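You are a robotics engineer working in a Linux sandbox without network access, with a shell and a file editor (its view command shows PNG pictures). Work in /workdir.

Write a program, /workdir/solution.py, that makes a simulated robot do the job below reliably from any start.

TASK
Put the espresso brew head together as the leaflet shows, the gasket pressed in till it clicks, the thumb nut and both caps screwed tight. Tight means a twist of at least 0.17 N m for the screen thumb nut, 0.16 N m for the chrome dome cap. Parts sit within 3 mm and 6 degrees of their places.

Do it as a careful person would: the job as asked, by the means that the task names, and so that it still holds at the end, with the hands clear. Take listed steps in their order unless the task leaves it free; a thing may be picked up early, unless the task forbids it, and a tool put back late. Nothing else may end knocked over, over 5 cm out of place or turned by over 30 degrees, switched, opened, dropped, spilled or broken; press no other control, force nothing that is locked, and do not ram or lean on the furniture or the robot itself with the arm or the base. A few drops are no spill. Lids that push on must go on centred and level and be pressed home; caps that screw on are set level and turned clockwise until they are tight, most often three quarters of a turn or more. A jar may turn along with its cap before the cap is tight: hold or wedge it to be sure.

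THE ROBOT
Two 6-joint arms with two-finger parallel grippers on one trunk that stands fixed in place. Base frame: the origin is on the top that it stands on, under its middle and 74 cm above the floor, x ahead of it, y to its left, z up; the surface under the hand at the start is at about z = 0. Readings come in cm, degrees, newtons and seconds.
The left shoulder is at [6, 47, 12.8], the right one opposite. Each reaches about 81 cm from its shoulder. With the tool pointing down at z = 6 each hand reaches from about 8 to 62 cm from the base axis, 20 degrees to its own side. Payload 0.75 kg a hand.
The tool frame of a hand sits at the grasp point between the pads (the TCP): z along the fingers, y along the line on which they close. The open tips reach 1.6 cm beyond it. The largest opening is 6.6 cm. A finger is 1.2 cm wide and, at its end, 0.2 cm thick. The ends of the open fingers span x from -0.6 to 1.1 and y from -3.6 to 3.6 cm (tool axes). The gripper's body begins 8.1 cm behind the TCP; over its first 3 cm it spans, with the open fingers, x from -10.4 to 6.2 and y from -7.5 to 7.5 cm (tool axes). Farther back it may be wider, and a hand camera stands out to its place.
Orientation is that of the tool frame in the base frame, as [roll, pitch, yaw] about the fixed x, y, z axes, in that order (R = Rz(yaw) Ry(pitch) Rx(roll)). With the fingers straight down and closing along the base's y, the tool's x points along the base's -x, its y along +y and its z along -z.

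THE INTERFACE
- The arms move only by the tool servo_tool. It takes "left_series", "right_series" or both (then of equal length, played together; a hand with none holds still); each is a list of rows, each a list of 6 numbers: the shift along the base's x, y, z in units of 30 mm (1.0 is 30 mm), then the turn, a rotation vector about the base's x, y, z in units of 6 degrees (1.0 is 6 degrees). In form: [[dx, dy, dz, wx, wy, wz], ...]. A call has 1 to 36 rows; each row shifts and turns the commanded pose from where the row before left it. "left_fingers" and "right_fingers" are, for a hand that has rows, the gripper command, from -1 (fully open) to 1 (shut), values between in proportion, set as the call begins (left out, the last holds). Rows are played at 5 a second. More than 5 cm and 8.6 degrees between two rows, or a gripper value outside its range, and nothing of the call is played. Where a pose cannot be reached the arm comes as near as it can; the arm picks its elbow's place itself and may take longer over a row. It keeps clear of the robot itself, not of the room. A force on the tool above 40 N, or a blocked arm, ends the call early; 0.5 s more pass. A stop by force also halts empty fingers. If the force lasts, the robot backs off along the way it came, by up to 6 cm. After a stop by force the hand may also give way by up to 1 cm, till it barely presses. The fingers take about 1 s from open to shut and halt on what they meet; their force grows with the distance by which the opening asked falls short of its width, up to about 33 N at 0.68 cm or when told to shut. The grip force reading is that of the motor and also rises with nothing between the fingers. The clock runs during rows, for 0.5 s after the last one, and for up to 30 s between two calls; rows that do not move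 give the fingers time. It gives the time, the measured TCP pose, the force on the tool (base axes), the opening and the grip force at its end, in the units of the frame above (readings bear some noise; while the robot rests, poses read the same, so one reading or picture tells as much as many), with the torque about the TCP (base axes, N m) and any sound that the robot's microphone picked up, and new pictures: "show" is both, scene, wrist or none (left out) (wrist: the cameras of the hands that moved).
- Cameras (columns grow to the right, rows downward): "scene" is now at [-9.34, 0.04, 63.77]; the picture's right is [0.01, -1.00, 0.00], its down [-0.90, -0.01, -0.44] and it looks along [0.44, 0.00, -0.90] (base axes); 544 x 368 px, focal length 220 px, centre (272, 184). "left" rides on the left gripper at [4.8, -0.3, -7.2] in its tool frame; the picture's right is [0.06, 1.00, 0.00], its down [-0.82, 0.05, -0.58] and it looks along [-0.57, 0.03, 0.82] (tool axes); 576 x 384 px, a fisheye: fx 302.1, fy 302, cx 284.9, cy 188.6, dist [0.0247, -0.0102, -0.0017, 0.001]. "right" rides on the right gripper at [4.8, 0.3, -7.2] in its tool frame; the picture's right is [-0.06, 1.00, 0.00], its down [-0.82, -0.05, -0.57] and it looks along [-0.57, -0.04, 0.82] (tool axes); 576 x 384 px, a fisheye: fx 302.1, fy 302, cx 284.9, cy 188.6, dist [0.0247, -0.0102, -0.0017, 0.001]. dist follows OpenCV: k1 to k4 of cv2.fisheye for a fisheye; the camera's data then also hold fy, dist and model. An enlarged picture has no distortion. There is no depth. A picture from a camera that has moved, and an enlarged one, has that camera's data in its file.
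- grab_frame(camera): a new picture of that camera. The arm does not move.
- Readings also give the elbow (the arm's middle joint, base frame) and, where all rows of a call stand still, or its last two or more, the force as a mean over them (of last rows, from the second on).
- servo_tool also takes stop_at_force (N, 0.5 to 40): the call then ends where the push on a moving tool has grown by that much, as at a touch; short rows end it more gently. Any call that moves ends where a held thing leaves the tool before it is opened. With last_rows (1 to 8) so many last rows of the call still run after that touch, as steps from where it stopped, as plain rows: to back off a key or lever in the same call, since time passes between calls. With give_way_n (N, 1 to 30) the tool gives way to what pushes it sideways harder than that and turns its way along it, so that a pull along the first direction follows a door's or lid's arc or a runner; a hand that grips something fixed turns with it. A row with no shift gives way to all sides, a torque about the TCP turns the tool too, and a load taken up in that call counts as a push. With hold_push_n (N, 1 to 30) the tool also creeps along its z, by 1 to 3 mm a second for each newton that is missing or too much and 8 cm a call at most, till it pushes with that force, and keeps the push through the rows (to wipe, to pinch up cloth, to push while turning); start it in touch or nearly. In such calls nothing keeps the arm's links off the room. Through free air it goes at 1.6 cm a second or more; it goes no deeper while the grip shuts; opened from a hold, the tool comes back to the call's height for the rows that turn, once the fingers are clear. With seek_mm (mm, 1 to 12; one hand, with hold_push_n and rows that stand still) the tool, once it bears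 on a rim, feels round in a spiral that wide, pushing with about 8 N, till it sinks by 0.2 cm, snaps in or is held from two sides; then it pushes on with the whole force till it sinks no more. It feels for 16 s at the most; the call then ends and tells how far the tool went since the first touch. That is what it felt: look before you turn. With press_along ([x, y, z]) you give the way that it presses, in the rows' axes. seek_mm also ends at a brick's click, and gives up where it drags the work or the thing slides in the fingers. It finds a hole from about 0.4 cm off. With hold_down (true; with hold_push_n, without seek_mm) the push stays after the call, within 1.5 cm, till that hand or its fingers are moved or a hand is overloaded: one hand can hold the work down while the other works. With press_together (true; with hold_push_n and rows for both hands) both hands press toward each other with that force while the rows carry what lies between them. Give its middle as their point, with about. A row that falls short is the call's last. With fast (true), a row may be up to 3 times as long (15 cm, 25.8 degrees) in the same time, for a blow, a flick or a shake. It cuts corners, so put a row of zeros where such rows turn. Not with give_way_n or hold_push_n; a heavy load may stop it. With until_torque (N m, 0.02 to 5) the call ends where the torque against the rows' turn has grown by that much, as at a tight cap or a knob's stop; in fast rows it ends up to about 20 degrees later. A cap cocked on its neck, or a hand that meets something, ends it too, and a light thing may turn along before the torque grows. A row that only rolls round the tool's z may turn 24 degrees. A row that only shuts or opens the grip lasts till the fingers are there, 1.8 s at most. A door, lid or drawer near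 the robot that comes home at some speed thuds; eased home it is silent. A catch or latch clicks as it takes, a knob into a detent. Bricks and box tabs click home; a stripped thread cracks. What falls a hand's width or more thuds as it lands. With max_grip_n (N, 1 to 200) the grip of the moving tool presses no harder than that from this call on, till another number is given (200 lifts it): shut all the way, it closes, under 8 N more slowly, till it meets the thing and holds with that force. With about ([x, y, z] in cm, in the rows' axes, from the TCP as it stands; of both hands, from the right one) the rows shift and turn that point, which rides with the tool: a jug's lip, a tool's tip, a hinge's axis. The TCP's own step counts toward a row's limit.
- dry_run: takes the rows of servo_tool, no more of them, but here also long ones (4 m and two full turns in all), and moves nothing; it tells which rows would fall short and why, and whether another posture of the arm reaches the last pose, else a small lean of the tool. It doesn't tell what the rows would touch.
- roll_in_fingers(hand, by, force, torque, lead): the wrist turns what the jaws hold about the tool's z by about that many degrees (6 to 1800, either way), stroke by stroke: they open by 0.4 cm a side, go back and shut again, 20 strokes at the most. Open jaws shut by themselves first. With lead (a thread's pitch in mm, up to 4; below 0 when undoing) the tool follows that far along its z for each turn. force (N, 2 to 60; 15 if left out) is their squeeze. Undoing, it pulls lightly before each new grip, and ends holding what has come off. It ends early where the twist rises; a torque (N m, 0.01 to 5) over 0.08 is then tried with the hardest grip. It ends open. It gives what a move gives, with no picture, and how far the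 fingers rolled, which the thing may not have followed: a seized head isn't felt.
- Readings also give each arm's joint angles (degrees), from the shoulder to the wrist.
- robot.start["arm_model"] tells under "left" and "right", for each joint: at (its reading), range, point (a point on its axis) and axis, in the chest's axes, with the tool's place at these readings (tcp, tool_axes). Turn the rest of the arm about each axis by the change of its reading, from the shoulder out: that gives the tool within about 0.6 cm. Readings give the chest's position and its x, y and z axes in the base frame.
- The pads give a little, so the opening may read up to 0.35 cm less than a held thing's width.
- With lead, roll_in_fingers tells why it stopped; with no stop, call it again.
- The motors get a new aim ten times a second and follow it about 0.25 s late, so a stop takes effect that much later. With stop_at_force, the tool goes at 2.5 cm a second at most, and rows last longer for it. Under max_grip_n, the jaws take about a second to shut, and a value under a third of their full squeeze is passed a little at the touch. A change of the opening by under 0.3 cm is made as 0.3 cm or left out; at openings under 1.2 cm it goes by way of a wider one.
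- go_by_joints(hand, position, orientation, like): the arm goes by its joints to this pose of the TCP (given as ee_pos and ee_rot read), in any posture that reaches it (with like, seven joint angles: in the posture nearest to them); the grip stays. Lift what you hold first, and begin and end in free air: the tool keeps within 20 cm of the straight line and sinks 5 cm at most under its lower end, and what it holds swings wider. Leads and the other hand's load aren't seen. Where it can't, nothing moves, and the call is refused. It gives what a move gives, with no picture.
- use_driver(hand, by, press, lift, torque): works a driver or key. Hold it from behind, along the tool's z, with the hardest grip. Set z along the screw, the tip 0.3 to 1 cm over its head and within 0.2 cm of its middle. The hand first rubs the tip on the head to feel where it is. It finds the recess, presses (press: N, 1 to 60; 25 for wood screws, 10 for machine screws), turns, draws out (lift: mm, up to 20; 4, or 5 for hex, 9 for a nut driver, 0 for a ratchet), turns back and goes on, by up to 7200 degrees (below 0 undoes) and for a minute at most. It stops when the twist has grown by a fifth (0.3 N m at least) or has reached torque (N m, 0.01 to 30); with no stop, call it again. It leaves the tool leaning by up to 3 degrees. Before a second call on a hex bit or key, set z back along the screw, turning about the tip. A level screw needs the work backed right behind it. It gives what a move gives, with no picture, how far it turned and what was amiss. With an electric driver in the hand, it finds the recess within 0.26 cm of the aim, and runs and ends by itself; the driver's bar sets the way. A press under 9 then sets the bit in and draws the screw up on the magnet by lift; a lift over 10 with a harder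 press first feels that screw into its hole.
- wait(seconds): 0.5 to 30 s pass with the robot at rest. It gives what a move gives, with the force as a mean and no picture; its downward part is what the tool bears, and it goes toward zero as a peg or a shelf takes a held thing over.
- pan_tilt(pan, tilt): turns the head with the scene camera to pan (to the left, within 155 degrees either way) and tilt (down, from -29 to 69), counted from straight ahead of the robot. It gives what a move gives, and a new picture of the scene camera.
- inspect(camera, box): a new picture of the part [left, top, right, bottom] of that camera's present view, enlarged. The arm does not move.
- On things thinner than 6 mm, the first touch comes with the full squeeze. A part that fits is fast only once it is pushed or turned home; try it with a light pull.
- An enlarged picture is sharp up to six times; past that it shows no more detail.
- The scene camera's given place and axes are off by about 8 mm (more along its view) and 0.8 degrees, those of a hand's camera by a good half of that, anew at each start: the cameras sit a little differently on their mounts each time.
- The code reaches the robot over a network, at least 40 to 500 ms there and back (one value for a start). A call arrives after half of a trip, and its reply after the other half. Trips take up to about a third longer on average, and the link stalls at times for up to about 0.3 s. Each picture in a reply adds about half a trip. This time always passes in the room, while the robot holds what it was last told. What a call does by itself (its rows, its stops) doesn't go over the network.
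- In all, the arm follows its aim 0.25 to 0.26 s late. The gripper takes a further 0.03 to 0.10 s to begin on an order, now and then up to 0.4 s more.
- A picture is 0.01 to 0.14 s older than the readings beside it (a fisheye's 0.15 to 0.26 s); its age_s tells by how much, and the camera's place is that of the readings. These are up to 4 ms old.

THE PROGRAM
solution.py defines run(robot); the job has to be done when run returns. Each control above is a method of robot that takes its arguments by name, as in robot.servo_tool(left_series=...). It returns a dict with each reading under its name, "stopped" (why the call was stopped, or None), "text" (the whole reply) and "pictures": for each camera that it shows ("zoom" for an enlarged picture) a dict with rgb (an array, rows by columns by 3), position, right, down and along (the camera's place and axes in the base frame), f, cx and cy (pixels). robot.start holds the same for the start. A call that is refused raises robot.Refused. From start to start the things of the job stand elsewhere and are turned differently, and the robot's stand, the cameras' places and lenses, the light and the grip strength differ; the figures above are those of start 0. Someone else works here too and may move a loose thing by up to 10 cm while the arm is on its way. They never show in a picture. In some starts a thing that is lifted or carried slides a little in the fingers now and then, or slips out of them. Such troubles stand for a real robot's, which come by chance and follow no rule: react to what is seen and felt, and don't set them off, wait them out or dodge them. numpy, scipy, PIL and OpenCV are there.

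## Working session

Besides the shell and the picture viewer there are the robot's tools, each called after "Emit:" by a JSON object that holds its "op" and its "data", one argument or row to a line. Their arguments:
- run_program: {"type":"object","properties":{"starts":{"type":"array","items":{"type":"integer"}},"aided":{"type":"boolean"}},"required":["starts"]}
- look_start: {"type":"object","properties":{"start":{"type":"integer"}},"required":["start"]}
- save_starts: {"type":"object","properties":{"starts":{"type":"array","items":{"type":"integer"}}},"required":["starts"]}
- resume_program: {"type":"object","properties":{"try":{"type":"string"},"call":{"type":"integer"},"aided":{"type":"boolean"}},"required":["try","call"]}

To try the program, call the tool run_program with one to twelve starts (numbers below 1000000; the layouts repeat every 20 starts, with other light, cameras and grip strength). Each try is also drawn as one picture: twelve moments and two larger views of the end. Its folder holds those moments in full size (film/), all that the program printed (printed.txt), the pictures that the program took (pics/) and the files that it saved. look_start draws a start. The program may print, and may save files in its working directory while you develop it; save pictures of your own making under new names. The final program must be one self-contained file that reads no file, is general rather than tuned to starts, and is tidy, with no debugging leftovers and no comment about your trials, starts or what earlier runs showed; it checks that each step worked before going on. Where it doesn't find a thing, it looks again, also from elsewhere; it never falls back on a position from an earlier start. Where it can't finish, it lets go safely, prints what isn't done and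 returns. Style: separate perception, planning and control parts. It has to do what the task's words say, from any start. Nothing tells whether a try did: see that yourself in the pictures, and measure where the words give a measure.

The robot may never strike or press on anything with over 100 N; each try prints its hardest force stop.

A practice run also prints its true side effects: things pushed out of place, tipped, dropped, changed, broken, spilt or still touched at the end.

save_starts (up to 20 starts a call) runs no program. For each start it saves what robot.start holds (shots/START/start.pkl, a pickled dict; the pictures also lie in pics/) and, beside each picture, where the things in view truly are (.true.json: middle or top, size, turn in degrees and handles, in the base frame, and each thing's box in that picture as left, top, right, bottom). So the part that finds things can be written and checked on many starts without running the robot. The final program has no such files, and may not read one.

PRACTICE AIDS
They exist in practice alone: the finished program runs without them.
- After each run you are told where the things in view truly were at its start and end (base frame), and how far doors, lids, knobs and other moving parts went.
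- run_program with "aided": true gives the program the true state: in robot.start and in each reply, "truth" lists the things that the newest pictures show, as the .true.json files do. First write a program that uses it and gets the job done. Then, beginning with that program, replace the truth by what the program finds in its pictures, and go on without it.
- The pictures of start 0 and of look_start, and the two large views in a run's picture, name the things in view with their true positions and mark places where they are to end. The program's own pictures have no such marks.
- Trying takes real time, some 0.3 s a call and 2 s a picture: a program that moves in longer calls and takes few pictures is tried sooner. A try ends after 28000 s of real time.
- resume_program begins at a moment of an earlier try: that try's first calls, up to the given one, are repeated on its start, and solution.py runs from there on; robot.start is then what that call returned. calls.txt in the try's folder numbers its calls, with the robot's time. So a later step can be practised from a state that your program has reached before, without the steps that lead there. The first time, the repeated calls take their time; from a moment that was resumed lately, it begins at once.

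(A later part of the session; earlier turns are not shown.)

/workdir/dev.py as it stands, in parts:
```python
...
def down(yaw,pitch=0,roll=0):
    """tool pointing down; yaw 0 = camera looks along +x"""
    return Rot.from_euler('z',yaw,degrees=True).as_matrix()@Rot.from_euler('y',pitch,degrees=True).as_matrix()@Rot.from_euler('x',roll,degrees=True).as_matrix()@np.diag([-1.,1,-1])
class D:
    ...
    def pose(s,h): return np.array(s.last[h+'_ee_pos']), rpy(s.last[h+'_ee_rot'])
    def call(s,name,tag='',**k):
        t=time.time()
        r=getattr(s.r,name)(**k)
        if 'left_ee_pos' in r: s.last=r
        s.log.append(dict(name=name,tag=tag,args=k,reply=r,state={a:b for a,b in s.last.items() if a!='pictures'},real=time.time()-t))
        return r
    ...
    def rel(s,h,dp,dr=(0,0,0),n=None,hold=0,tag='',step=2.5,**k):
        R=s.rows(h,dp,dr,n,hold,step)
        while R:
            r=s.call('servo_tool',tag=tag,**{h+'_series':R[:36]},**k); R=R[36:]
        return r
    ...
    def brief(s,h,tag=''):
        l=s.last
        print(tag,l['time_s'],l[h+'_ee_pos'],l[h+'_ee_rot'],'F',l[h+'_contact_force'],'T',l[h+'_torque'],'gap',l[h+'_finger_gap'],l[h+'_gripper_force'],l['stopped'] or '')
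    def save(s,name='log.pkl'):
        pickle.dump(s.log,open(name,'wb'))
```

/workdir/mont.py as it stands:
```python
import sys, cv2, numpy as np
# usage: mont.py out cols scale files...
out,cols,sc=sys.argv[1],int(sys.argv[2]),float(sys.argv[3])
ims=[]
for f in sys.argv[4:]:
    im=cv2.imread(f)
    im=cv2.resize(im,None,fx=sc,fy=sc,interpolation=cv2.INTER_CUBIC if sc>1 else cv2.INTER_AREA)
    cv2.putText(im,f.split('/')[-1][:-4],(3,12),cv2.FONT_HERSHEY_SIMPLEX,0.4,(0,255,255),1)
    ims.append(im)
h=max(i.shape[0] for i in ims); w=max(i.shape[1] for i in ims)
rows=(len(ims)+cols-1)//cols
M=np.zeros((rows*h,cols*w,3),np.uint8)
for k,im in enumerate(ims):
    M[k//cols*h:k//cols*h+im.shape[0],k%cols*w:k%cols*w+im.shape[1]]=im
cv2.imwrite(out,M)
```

View /workdir/tmp/a.png

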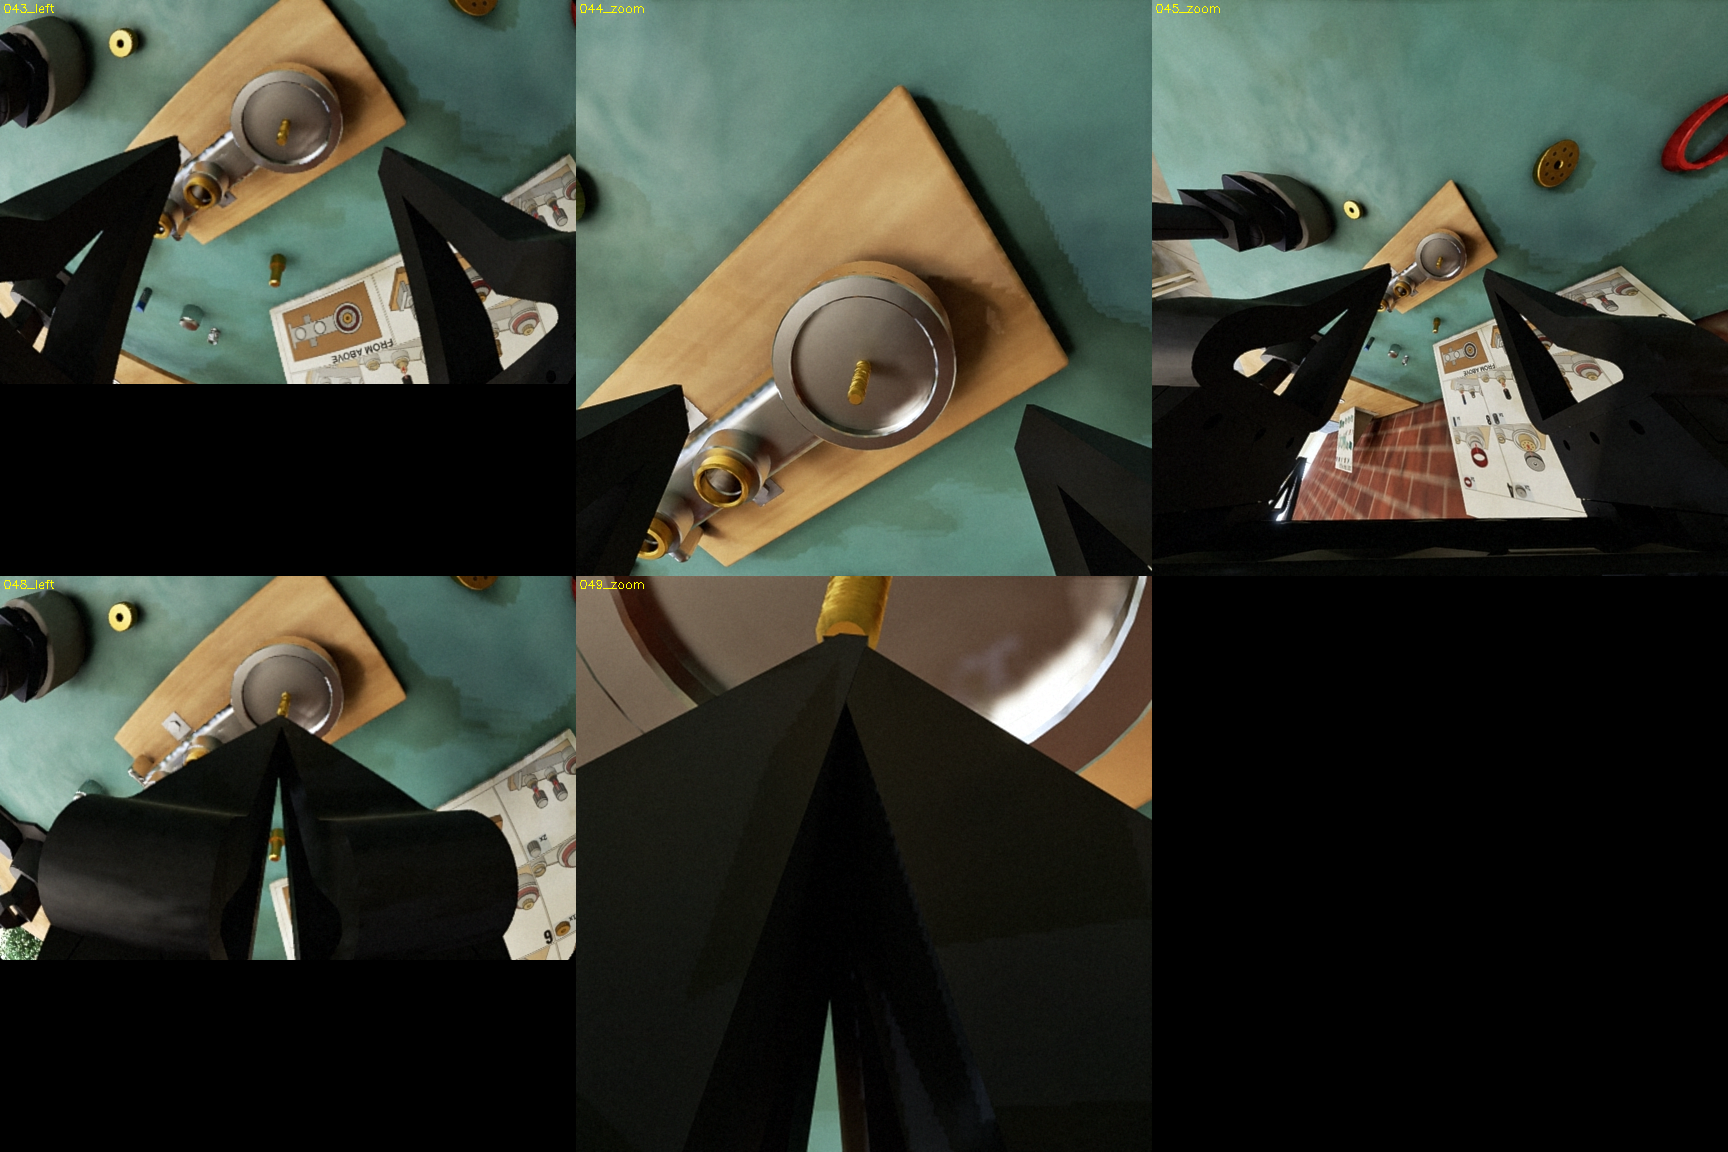

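```bash
cd /workdir; python3 - <<'EOF'
import json,collections
S=collections.defaultdict(set)
for i in range(20):
    for t in json.load(open(f'shots/{i}/pics/000_scene.true.json'))['things']:
        S[t['name']].add(tuple(t['size']))
for k,v in S.items(): print(k,v)
EOF
cat > solution.py <<'EOF'
import sys,os
sys.path.insert(0,'/workdir')
from dev import *
def run(robot):
    d=D(robot)
    T={t['name']:t for t in robot.start['truth']}
    c=np.array(T['brew head body']['centre'])
    rng=np.random.default_rng(1)
    cmd={h:d.pose(h) for h in('left','right')}
    def go(h,p,R,**k):
        p0,R0=cmd[h]
        d.rel(h,np.array(p)-p0,Rot.from_matrix(R@R0.T).as_rotvec(degrees=True),hold=3,step=3.5,**k)
        cmd[h]=(np.array(p,float),R)
        d.log[-1]['cmd']=cmd[h]
    for h,o,sg in(('left','right',1),('right','left',-1)):
        go(o,[25,42*-sg,25],down(0))
        go(h,[25,20*sg,22],down(-60*sg))
        for yaw in (-150,-120,-90,-60,-30,0,30):
            for k in range(2):
                y=yaw*sg
                pitch=rng.uniform(-8,20); z=rng.uniform(13,22)
                f=np.array([np.cos(np.radians(y)),np.sin(np.radians(y)),0])
                p=c*[1,1,0]+f*(rng.uniform(0,4)+(z-2)*np.tan(np.radians(pitch))*0.7)+[rng.uniform(-2,2),rng.uniform(-2,2)+2*sg,z]
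                go(h,p,down(y,pitch,rng.uniform(-6,6)))
                d.brief(h,f'{p.round(1)} {y} {pitch:.0f}')
                d.call('inspect',tag=h,camera=h,box=[100,0,476,200])
    d.save()
EOF
```

```text
brew head body {(24.0, 13.0, 8.1)}
brass diffuser {(4.0, 3.8, 1.6)}
shower screen {(4.4, 4.4, 1.2)}
brass valve pin {(1.8, 1.8, 4.0)}
valve spring {(1.8, 1.7, 2.4)}
blue jet filter {(1.4, 1.4, 4.0)}
group gasket {(5.6, 5.5, 1.5)}
screen thumb nut {(2.4, 2.3, 1.4)}
chrome dome cap {(3.2, 3.2, 3.3)}
leaflet {(42.0, 19.3, 26.5)}
```

Emit:
{"op": "run_program", "data": {
  "starts": [0,2],
  "aided": true
}}

```text
start 0: the program ran to its end; ended at 83 s after 60 calls; force stops 0; side effects: none; picture: runs/006_start0/film.png
truly, at the start (base frame, cm): brew head body middle [20.9, 5.8, 4.1], turned -103.0 degrees; brass diffuser middle [26.0, 27.3, 0.8], turned -55.0 degrees; shower screen middle [1.2, 27.9, 0.6], turned -77.0 degrees; brass valve pin middle [32.6, -4.3, 2.0], turned 72.0 degrees; valve spring middle [36.5, -27.5, 1.2], turned 90.0 degrees; blue jet filter middle [23.2, -25.7, 2.0], turned 155.0 degrees; group gasket middle [35.5, 37.5, 0.8], turned -24.0 degrees; screen thumb nut middle [7.7, 6.9, 0.7], turned 90.0 degrees; chrome dome cap middle [30.9, -24.3, 1.7], turned -39.0 degrees; chrome dome cap middle [11.4, -16.0, 1.7], turned 17.0 degrees; leaflet middle [51.6, 5.0, 13.3], turned -101.0 degrees
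truly, at the end (base frame, cm): brew head body middle [20.9, 5.8, 4.1], turned -103.0 degrees; brass diffuser middle [26.0, 27.3, 0.8], turned -55.0 degrees; shower screen middle [1.2, 27.9, 0.6], turned -77.0 degrees; brass valve pin middle [32.6, -4.3, 2.0], turned 72.0 degrees; valve spring middle [36.5, -27.5, 1.2], turned 90.0 degrees; blue jet filter middle [23.2, -25.7, 2.0], turned 155.0 degrees; group gasket middle [35.5, 37.5, 0.8], turned -24.0 degrees; screen thumb nut middle [7.7, 6.9, 0.7], turned 90.0 degrees; chrome dome cap middle [30.9, -24.3, 1.7], turned -39.0 degrees; chrome dome cap middle [11.4, -16.0, 1.7], turned 17.0 degrees; leaflet middle [51.6, 5.0, 13.3], turned -101.0 degrees
.6 0.0 
[23.7  5.6 20.4] -30 -4 30.0 [23.91, 5.46, 19.51] [175.9, 3.1, 150.0] F [1.8, -6.1, 0.8] T [0.1, 0.08, -0.02] gap 6.6 0.0 
[25.   7.8 13.7] -30 -3 32.2 [24.97, 7.72, 13.1] [180.0, 2.1, 150.0] F [2.1, -4.2, 0.9] T [0.12, 0.01, -0.02] gap 6.6 0.1 
[24.3  9.1 13.1] 0 -0 34.9 [24.33, 9.19, 12.57] [-178.5, 0.6, -179.9] F [1.2, -4.1, 0.9] T [0.12, 0.03, -0.01] gap 6.6 0.0 
[25.6  6.4 18.8] 0 -2 37.0 [25.53, 6.6, 18.74] [-179.7, 2.5, -180.0] F [-2.1, 4.2, -2.3] T [-0.1, -0.02, -0.04] gap 6.6 0.0 
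[23.8 11.3 16.8] 30 17 39.8 [23.96, 11.24, 16.42] [173.9, -15.7, -149.7] F [2.2, -3.4, 0.2] T [0.12, 0.0, -0.02] gap 6.6 0.2 
[25.3 12.  21. ] 30 15 41.9 [25.35, 12.08, 20.35] [-178.3, -14.4, -149.2] F [1.3, -1.7, 0.1] T [0.06, 0.08, 0.0] gap 6.6 0.0 
[14.8  6.1 13.6] 150 15 52.6 [14.73, 5.72, 13.57] [-179.9, -14.9, -29.9] F [-0.4, -7.8, -1.8] T [0.08, 0.05, 0.03] gap 6.6 0.1 
[16.   4.5 14.6] 150 11 54.4 [16.17, 4.42, 13.45] [177.9, -11.8, -29.8] F [1.3, 9.6, 1.7] T [-0.1, -0.02, -0.04] gap 6.6 0.1 
[21.6  4.8 18.7] 120 -5 57.1 [21.59, 4.71, 17.4] [177.8, 3.5, -60.1] F [1.4, -0.4, -2.6] T [-0.08, -0.01, 0.0] gap 6.6 0.1 
[16.9  9.7 18.7] 120 16 58.4 [20.42, 5.73, 18.65] [179.2, 0.4, -59.6] F [-1.2, -2.8, 0.1] T [0.06, -0.03, 0.03] gap 6.6 0.0 
[19.2  7.2 15.2] 90 20 61.0 [22.91, 3.14, 14.06] [173.4, -4.9, -91.5] F [3.5, 10.8, 1.5] T [-0.12, 0.0, 0.02] gap 6.6 0.1 
[20.6  7.7 14.2] 90 12 63.0 [24.2, 3.68, 13.09] [176.5, 3.7, -91.0] F [2.4, 6.0, 0.9] T [0.0, 0.08, 0.02] gap 6.6 0.0 
[22.8  7.8 20.6] 60 8 65.7 [26.25, 3.66, 20.02] [178.6, 7.1, -120.1] F [-2.0, -3.4, -2.7] T [0.11, 0.01, -0.01] gap 6.6 0.0 
[20.3  3.4 14.8] 60 -5 68.1 [24.22, -0.72, 14.11] [176.1, 20.1, -121.3] F [1.7, 4.0, 0.5] T [-0.11, 0.02, 0.03] gap 6.6 0.0 
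[28.5  8.  20. ] 30 19 70.4 [30.95, 3.18, 18.94] [172.8, 0.2, -148.0] F [-1.8, -2.7, -0.4] T [0.06, -0.09, -0.02] gap 6.6 0.0 
[23.   3.9 17.5] 30 11 72.7 [25.5, -0.69, 16.06] [-177.7, 6.7, -144.5] F [2.6, 7.4, 0.6] T [-0.07, 0.08, 0.01] gap 6.6 0.1 
[24.5  3.9 20.1] 0 6 75.4 [26.9, -1.05, 19.37] [-177.2, 13.2, -174.8] F [-1.4, -4.4, -0.8] T [0.0, 0.05, 0.0] gap 6.6 0.1 
[27.   2.3 16.6] 0 19 77.7 [29.37, -2.45, 15.0] [175.9, 0.9, -177.8] F [3.4, 5.8, 0.6] T [-0.13, -0.03, 0.01] gap 6.6 0.1 
[22.6  3.1 16.5] -30 -3 80.5 [24.87, -2.05, 15.82] [173.0, 23.5, 152.1] F [-1.0, -5.4, -1.6] T [0.13, 0.01, 0.03] gap 6.6 0.0 
[23.7  1.3 19.2] -30 10 82.5 [26.02, -3.54, 17.6] [174.2, 11.6, 152.2] F [0.3, 1.7, -1.1] T [0.07, -0.05, -0.01] gap 6.6 0.1

start 2: the program ran to its end; ended at 89 s after 60 calls; force stops 0; side effects: none; picture: runs/006_start2/film.png
truly, at the start (base frame, cm): brew head body middle [29.2, -5.3, 4.1], turned -132.0 degrees; brass diffuser middle [9.8, 10.2, 0.8], turned 113.0 degrees; shower screen middle [27.1, 21.5, 0.6], turned -47.0 degrees; brass valve pin middle [20.7, -41.0, 2.0], turned -132.0 degrees; valve spring middle [13.1, -25.6, 1.2], turned -179.0 degrees; blue jet filter middle [13.4, -18.4, 2.0], turned 157.0 degrees; group gasket middle [34.4, 32.2, 0.8], turned 67.0 degrees; screen thumb nut middle [15.4, 21.2, 0.7], turned 10.0 degrees; chrome dome cap middle [30.0, -26.9, 1.7], turned 52.0 degrees; chrome dome cap middle [8.1, -31.3, 1.7], turned 15.0 degrees; leaflet middle [59.0, -5.9, 13.3], turned -97.0 degrees
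truly, at the end (base frame, cm): brew head body middle [29.2, -5.3, 4.1], turned -132.0 degrees; brass diffuser middle [9.8, 10.2, 0.8], turned 113.0 degrees; shower screen middle [27.1, 21.5, 0.6], turned -47.0 degrees; brass valve pin middle [20.7, -41.0, 2.0], turned -132.0 degrees; valve spring middle [13.1, -25.6, 1.2], turned -179.0 degrees; blue jet filter middle [13.4, -18.4, 2.0], turned 157.0 degrees; group gasket middle [34.4, 32.2, 0.8], turned 67.0 degrees; screen thumb nut middle [15.4, 21.2, 0.7], turned 10.0 degrees; chrome dome cap middle [30.0, -26.9, 1.7], turned 52.0 degrees; chrome dome cap middle [8.1, -31.3, 1.7], turned 15.0 degrees; leaflet middle [59.0, -5.9, 13.3], turned -97.0 degrees
] [177.2, 16.3, 153.4] F [3.0, -5.8, 1.2] T [0.04, 0.06, 0.04] gap 6.61 0.1 
[33.3 -3.3 13.7] -30 -3 32.3 [31.72, 4.67, 10.96] [-178.5, 14.8, 155.1] F [2.8, -5.4, 0.4] T [0.11, 0.03, 0.02] gap 6.61 0.1 
[32.6 -2.  13.1] 0 -0 35.2 [30.99, 6.22, 10.7] [-176.4, 13.2, -174.8] F [-0.2, 1.6, -1.0] T [-0.13, -0.01, -0.02] gap 6.61 0.1 
[33.9 -4.7 18.8] 0 -2 37.5 [32.18, 3.39, 16.79] [-178.2, 15.2, -174.7] F [-2.0, 4.2, -1.7] T [-0.09, 0.01, -0.01] gap 6.61 0.0 
[32.1  0.2 16.8] 30 17 40.5 [30.56, 8.04, 14.0] [174.0, -2.5, -146.6] F [3.1, -4.7, 0.8] T [-0.1, -0.08, -0.02] gap 6.61 0.0 
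[33.6  0.9 21. ] 30 15 42.8 [31.87, 8.78, 18.4] [-178.0, -1.5, -144.6] F [3.8, -5.1, 0.8] T [0.04, 0.08, -0.02] gap 6.61 0.1 
[23.1 -5.  13.6] 150 15 54.6 [23.04, -5.42, 13.85] [-179.9, -14.9, -29.8] F [-1.4, -5.0, 0.3] T [-0.09, 0.06, -0.03] gap 6.61 0.1 
[24.3 -6.6 14.6] 150 11 56.7 [24.25, -6.54, 14.04] [178.3, -11.1, -29.8] F [1.0, 2.2, -1.7] T [0.08, -0.05, 0.0] gap 6.61 0.2 
[29.9 -6.3 18.7] 120 -5 59.6 [29.91, -6.6, 18.87] [178.9, 4.9, -59.7] F [-2.4, -5.2, -2.2] T [0.15, -0.09, 0.0] gap 6.61 0.1 
[25.2 -1.4 18.7] 120 16 62.2 [25.18, -1.5, 18.93] [-178.1, -16.0, -59.2] F [-2.8, -6.1, -2.0] T [0.1, -0.02, 0.01] gap 6.61 0.0 
[27.5 -3.9 15.2] 90 20 65.1 [27.62, -4.08, 15.32] [175.4, -20.1, -89.4] F [-1.3, -4.1, -0.7] T [-0.02, -0.02, 0.03] gap 6.61 0.0 
[28.9 -3.4 14.2] 90 12 67.4 [28.91, -3.44, 13.13] [178.6, -12.9, -89.6] F [3.2, 8.2, 1.0] T [-0.09, 0.07, -0.02] gap 6.61 0.1 
[31.1 -3.3 20.6] 60 8 70.2 [31.11, -3.69, 20.55] [-179.2, -8.6, -119.6] F [-3.3, -6.8, -3.2] T [0.09, -0.07, 0.03] gap 6.61 0.0 
[28.6 -7.7 14.8] 60 -5 72.7 [28.67, -8.02, 14.39] [178.2, 3.3, -119.8] F [2.7, 4.3, 1.0] T [-0.11, 0.05, -0.01] gap 6.61 0.0 
[36.8 -3.1 20. ] 30 19 75.1 [34.79, -4.57, 18.72] [174.3, -13.1, -142.5] F [-2.1, -2.7, -0.5] T [0.07, -0.1, -0.06] gap 6.61 0.1 
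[31.3 -7.2 17.5] 30 11 77.7 [29.17, -8.65, 15.66] [-175.1, -7.7, -141.3] F [3.4, 4.9, 1.2] T [-0.09, 0.1, 0.04] gap 6.61 0.0 
[32.8 -7.2 20.1] 0 6 80.6 [30.66, -8.51, 17.91] [-173.8, -2.1, -171.3] F [-0.7, 0.0, -1.8] T [0.11, -0.01, 0.01] gap 6.61 0.1 
[35.3 -8.8 16.6] 0 19 83.0 [33.22, -10.22, 15.73] [176.8, -12.5, -172.4] F [0.2, -0.2, 0.5] T [-0.06, 0.01, 0.04] gap 6.61 0.1 
[30.9 -8.  16.5] -30 -3 86.1 [28.89, -9.34, 14.83] [177.9, 9.3, 157.9] F [0.7, 3.2, 0.5] T [0.04, 0.01, 0.03] gap 6.61 0.0 
[32.  -9.8 19.2] -30 10 88.3 [29.72, -11.29, 17.24] [176.9, -3.0, 157.1] F [0.7, -0.7, -1.8] T [0.05, -0.1, -0.01] gap 6.61 0.0
```

```bash
cd /workdir; python3 - <<'EOF'
import pickle
L=pickle.load(open('runs/006_start0/log.pkl','rb'))
n=0
for l in L:
    t=l['reply']['text']
    ex=[x for x in t.split('\n') if not x.startswith(('left_','right_','chest','head','time'))]
    if l['name']=='servo_tool' and (len(ex)>1 or n<2): print(ex,l['reply']['stopped'],[k for k in l['reply'] if not k.startswith(('left_','right_'))]); n+=1
EOF
cd runs/006_start0/pics;  python3 /workdir/mont.py /workdir/tmp/a.png 4 0.7 $(ls *zoom.png | sed -n '1p;3p;5p;7p;9p;11p;13p;15p;17p;20p;23p;27p')
```

```text
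["right joints allow a turn about the tool's z of: [160.0, -190.0]"] None ['stopped', 'text', 'time_s', "right joints allow a turn about the tool's z of", 'chest position', 'chest axes', 'head pan, tilt', 'truth', 'pictures']
["left joints allow a turn about the tool's z of: [170.0, -180.0]"] None ['stopped', 'text', 'time_s', "left joints allow a turn about the tool's z of", 'chest position', 'chest axes', 'head pan, tilt', 'truth', 'pictures']
['right hand out of reach, approached as far as the arm can: row 1 (row 1: the arm is stretched; short by 0.3 cm and 1.0 degrees)', "right joints allow a turn about the tool's z of: [220.0, -130.0]"] None ['stopped', 'text', 'time_s', 'right hand out of reach, approached as far as the arm can', "right joints allow a turn about the tool's z of", 'chest position', 'chest axes', 'head pan, tilt', 'truth', 'pictures']
['right hand out of reach, approached as far as the arm can: row 6 (row 6: the arm is stretched; short by 1.7 cm and 5.0 degrees)', "right joints allow a turn about the tool's z of: [140.0, -200.0]"] None ['stopped', 'text', 'time_s', 'right hand out of reach, approached as far as the arm can', "right joints allow a turn about the tool's z of", 'chest position', 'chest axes', 'head pan, tilt', 'truth', 'pictures']
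```

View /workdir/tmp/a.png

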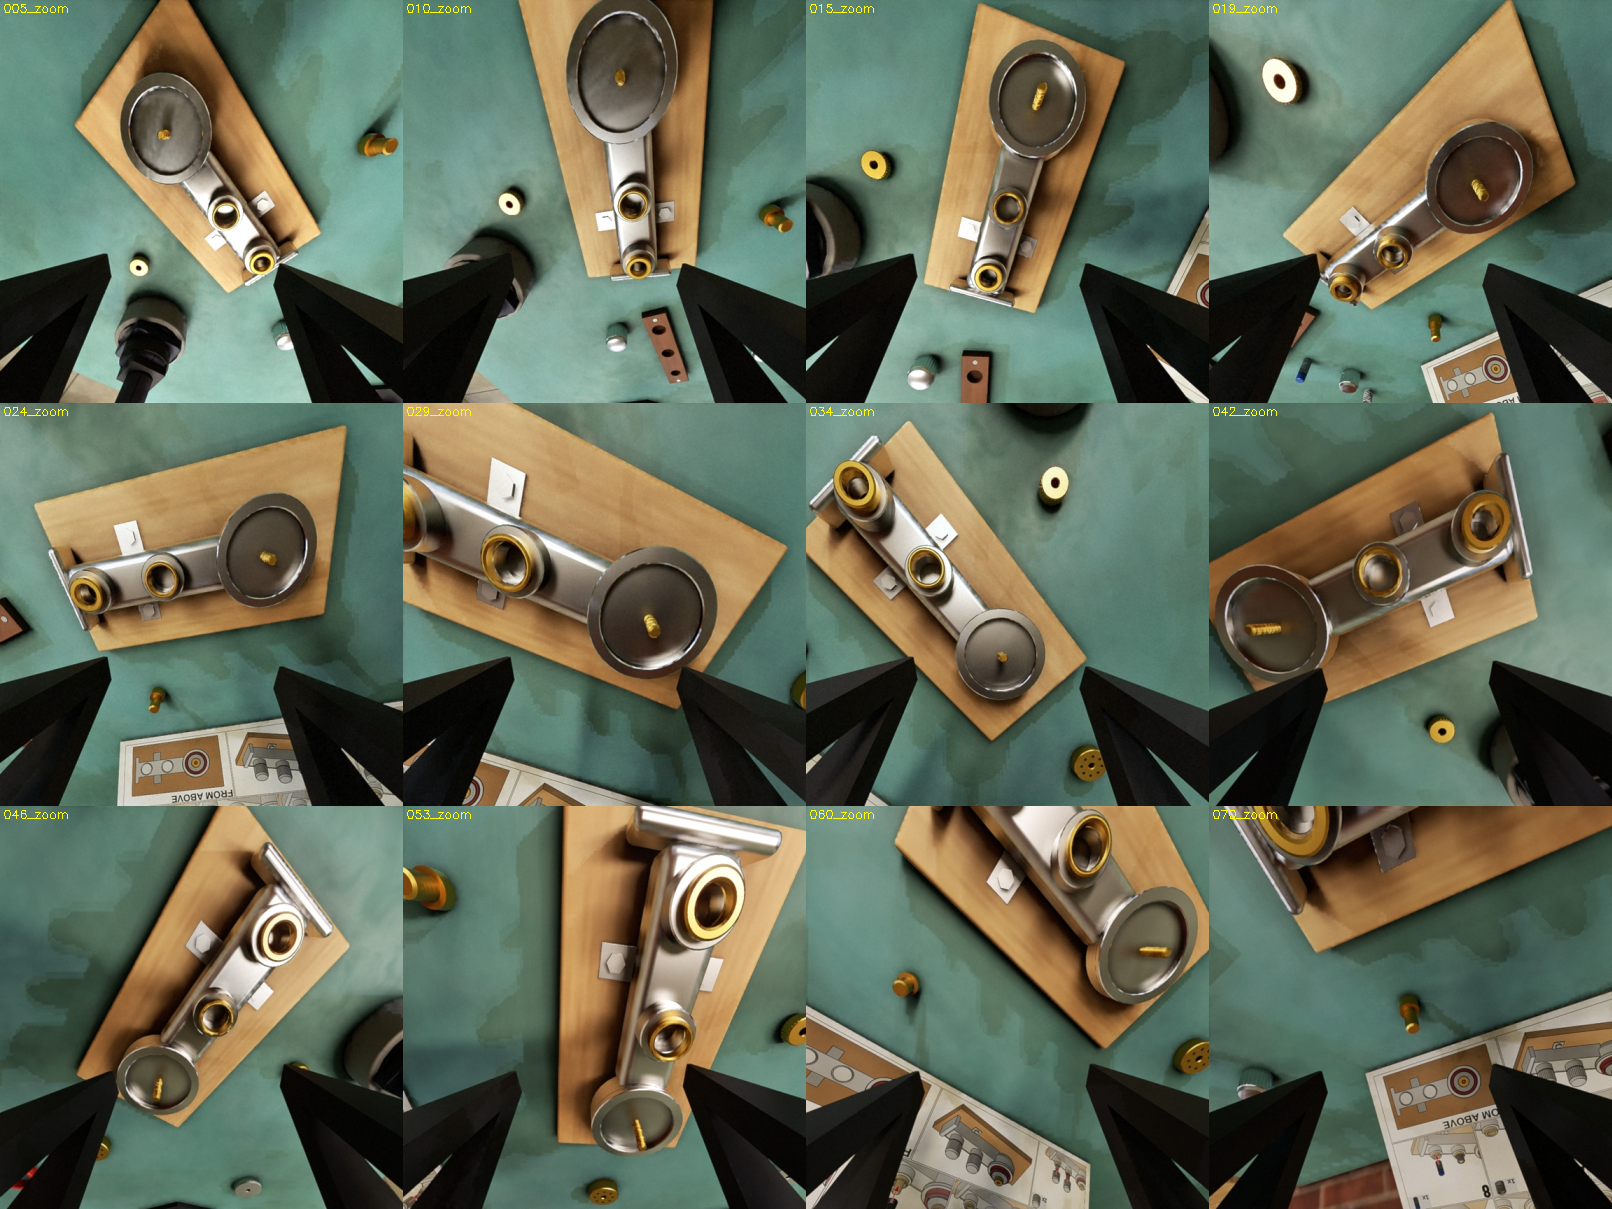

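```bash
cd /workdir; cat > geo0.py <<'EOF'
import json,numpy as np,cv2
from scipy.optimize import least_squares
from scipy.spatial.transform import Rotation as Rot
P='runs/006_start0/pics/'
obs={
'024':dict(off=(0,403),c=[(346,426),(324,613),(98,650),(35,505)],stud=(273,561),p1=(160,578),p2=(89,595)),
'015':dict(off=(806,0),c=[(978,3),(1125,62),(1035,312),(924,284)],stud=(1043,88),p1=(1009,208),p2=(990,277)),
'005':dict(off=(0,0),c=[(75,125),(320,233),(231,293)],stud=(164,135),p1=(226,215),p2=(261,263)),
'034':dict(off=(806,403),c=[(908,421),(1086,657),(992,740)],stud=(1002,660),p1=(927,567),p2=(855,481)),
}
Rb=Rot.from_euler('z',-103,degrees=True).as_matrix(); cb=np.array([20.9,5.8,0])
C=np.array([[sx*12,sy*6.5,1.4] for sx in(-1,1) for sy in(-1,1)])
cams={}
for k,o in obs.items():
    j=json.load(open(P+k+'_zoom.json'))
    R=Rb.T@np.array([j['right'],j['down'],j['along']]).T; p=Rb.T@(np.array(j['position'])-cb)
    def pr(X,R=R,p=p,j=j):
        Y=(X-p)@R; return Y[:,:2]/Y[:,2:]*j['f']+[j['cx'],j['cy']]
    f=lambda q:(np.array(q)-o['off'])/0.7
    o['ci']=[int(np.argmin(np.linalg.norm(pr(C)-f(q),axis=1))) for q in o['c']]
    o['uv']=np.array([f(q) for q in o['c']+[o['stud'],o['p1'],o['p2']]]); cams[k]=(R,p,j)
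def res(x):
    F=np.array([[x[0],0,x[1]],[x[2],0,x[3]],[x[4],0,x[5]]]); r=[]
    for i,(k,o) in enumerate(obs.items()):
        R,p,j=cams[k]; d=x[6+6*i:12+6*i]
        Y=(np.vstack([C[o['ci']],F])-p-d[:3])@(Rot.from_rotvec(d[3:],degrees=True).as_matrix()@R)
        r.append((Y[:,:2]/Y[:,2:]*j['f']+[j['cx'],j['cy']]-o['uv']).ravel())
    return np.concatenate(r)
s=least_squares(res,np.r_[-6.5,8.1,1.5,6.5,7.5,6.5,np.zeros(24)])
print(s.x[:6].round(2)); print(s.x[6:].reshape(-1,6).round(2)); print(s.fun.std())
EOF
python3 geo0.py
```

```text
[-5.57  8.03  2.09  7.23  7.46  8.1 ]
[[-0.43 -0.14  0.07 -4.13 -4.82  3.37]
 [-1.06 -0.   -0.47 -2.97 -3.98  1.35]
 [-0.73 -0.6  -0.53 -2.43 -4.18  3.03]
 [-0.11  0.14  0.58 -3.18 -4.6   4.68]]
1.4000934796542064
```

```bash
cd /workdir; cd runs/006_start0/pics;  python3 /workdir/mont.py /workdir/tmp/a.png 2 1.4 029_zoom.png 042_zoom.png 046_zoom.png 053_zoom.png
```

```text
(no output)
```

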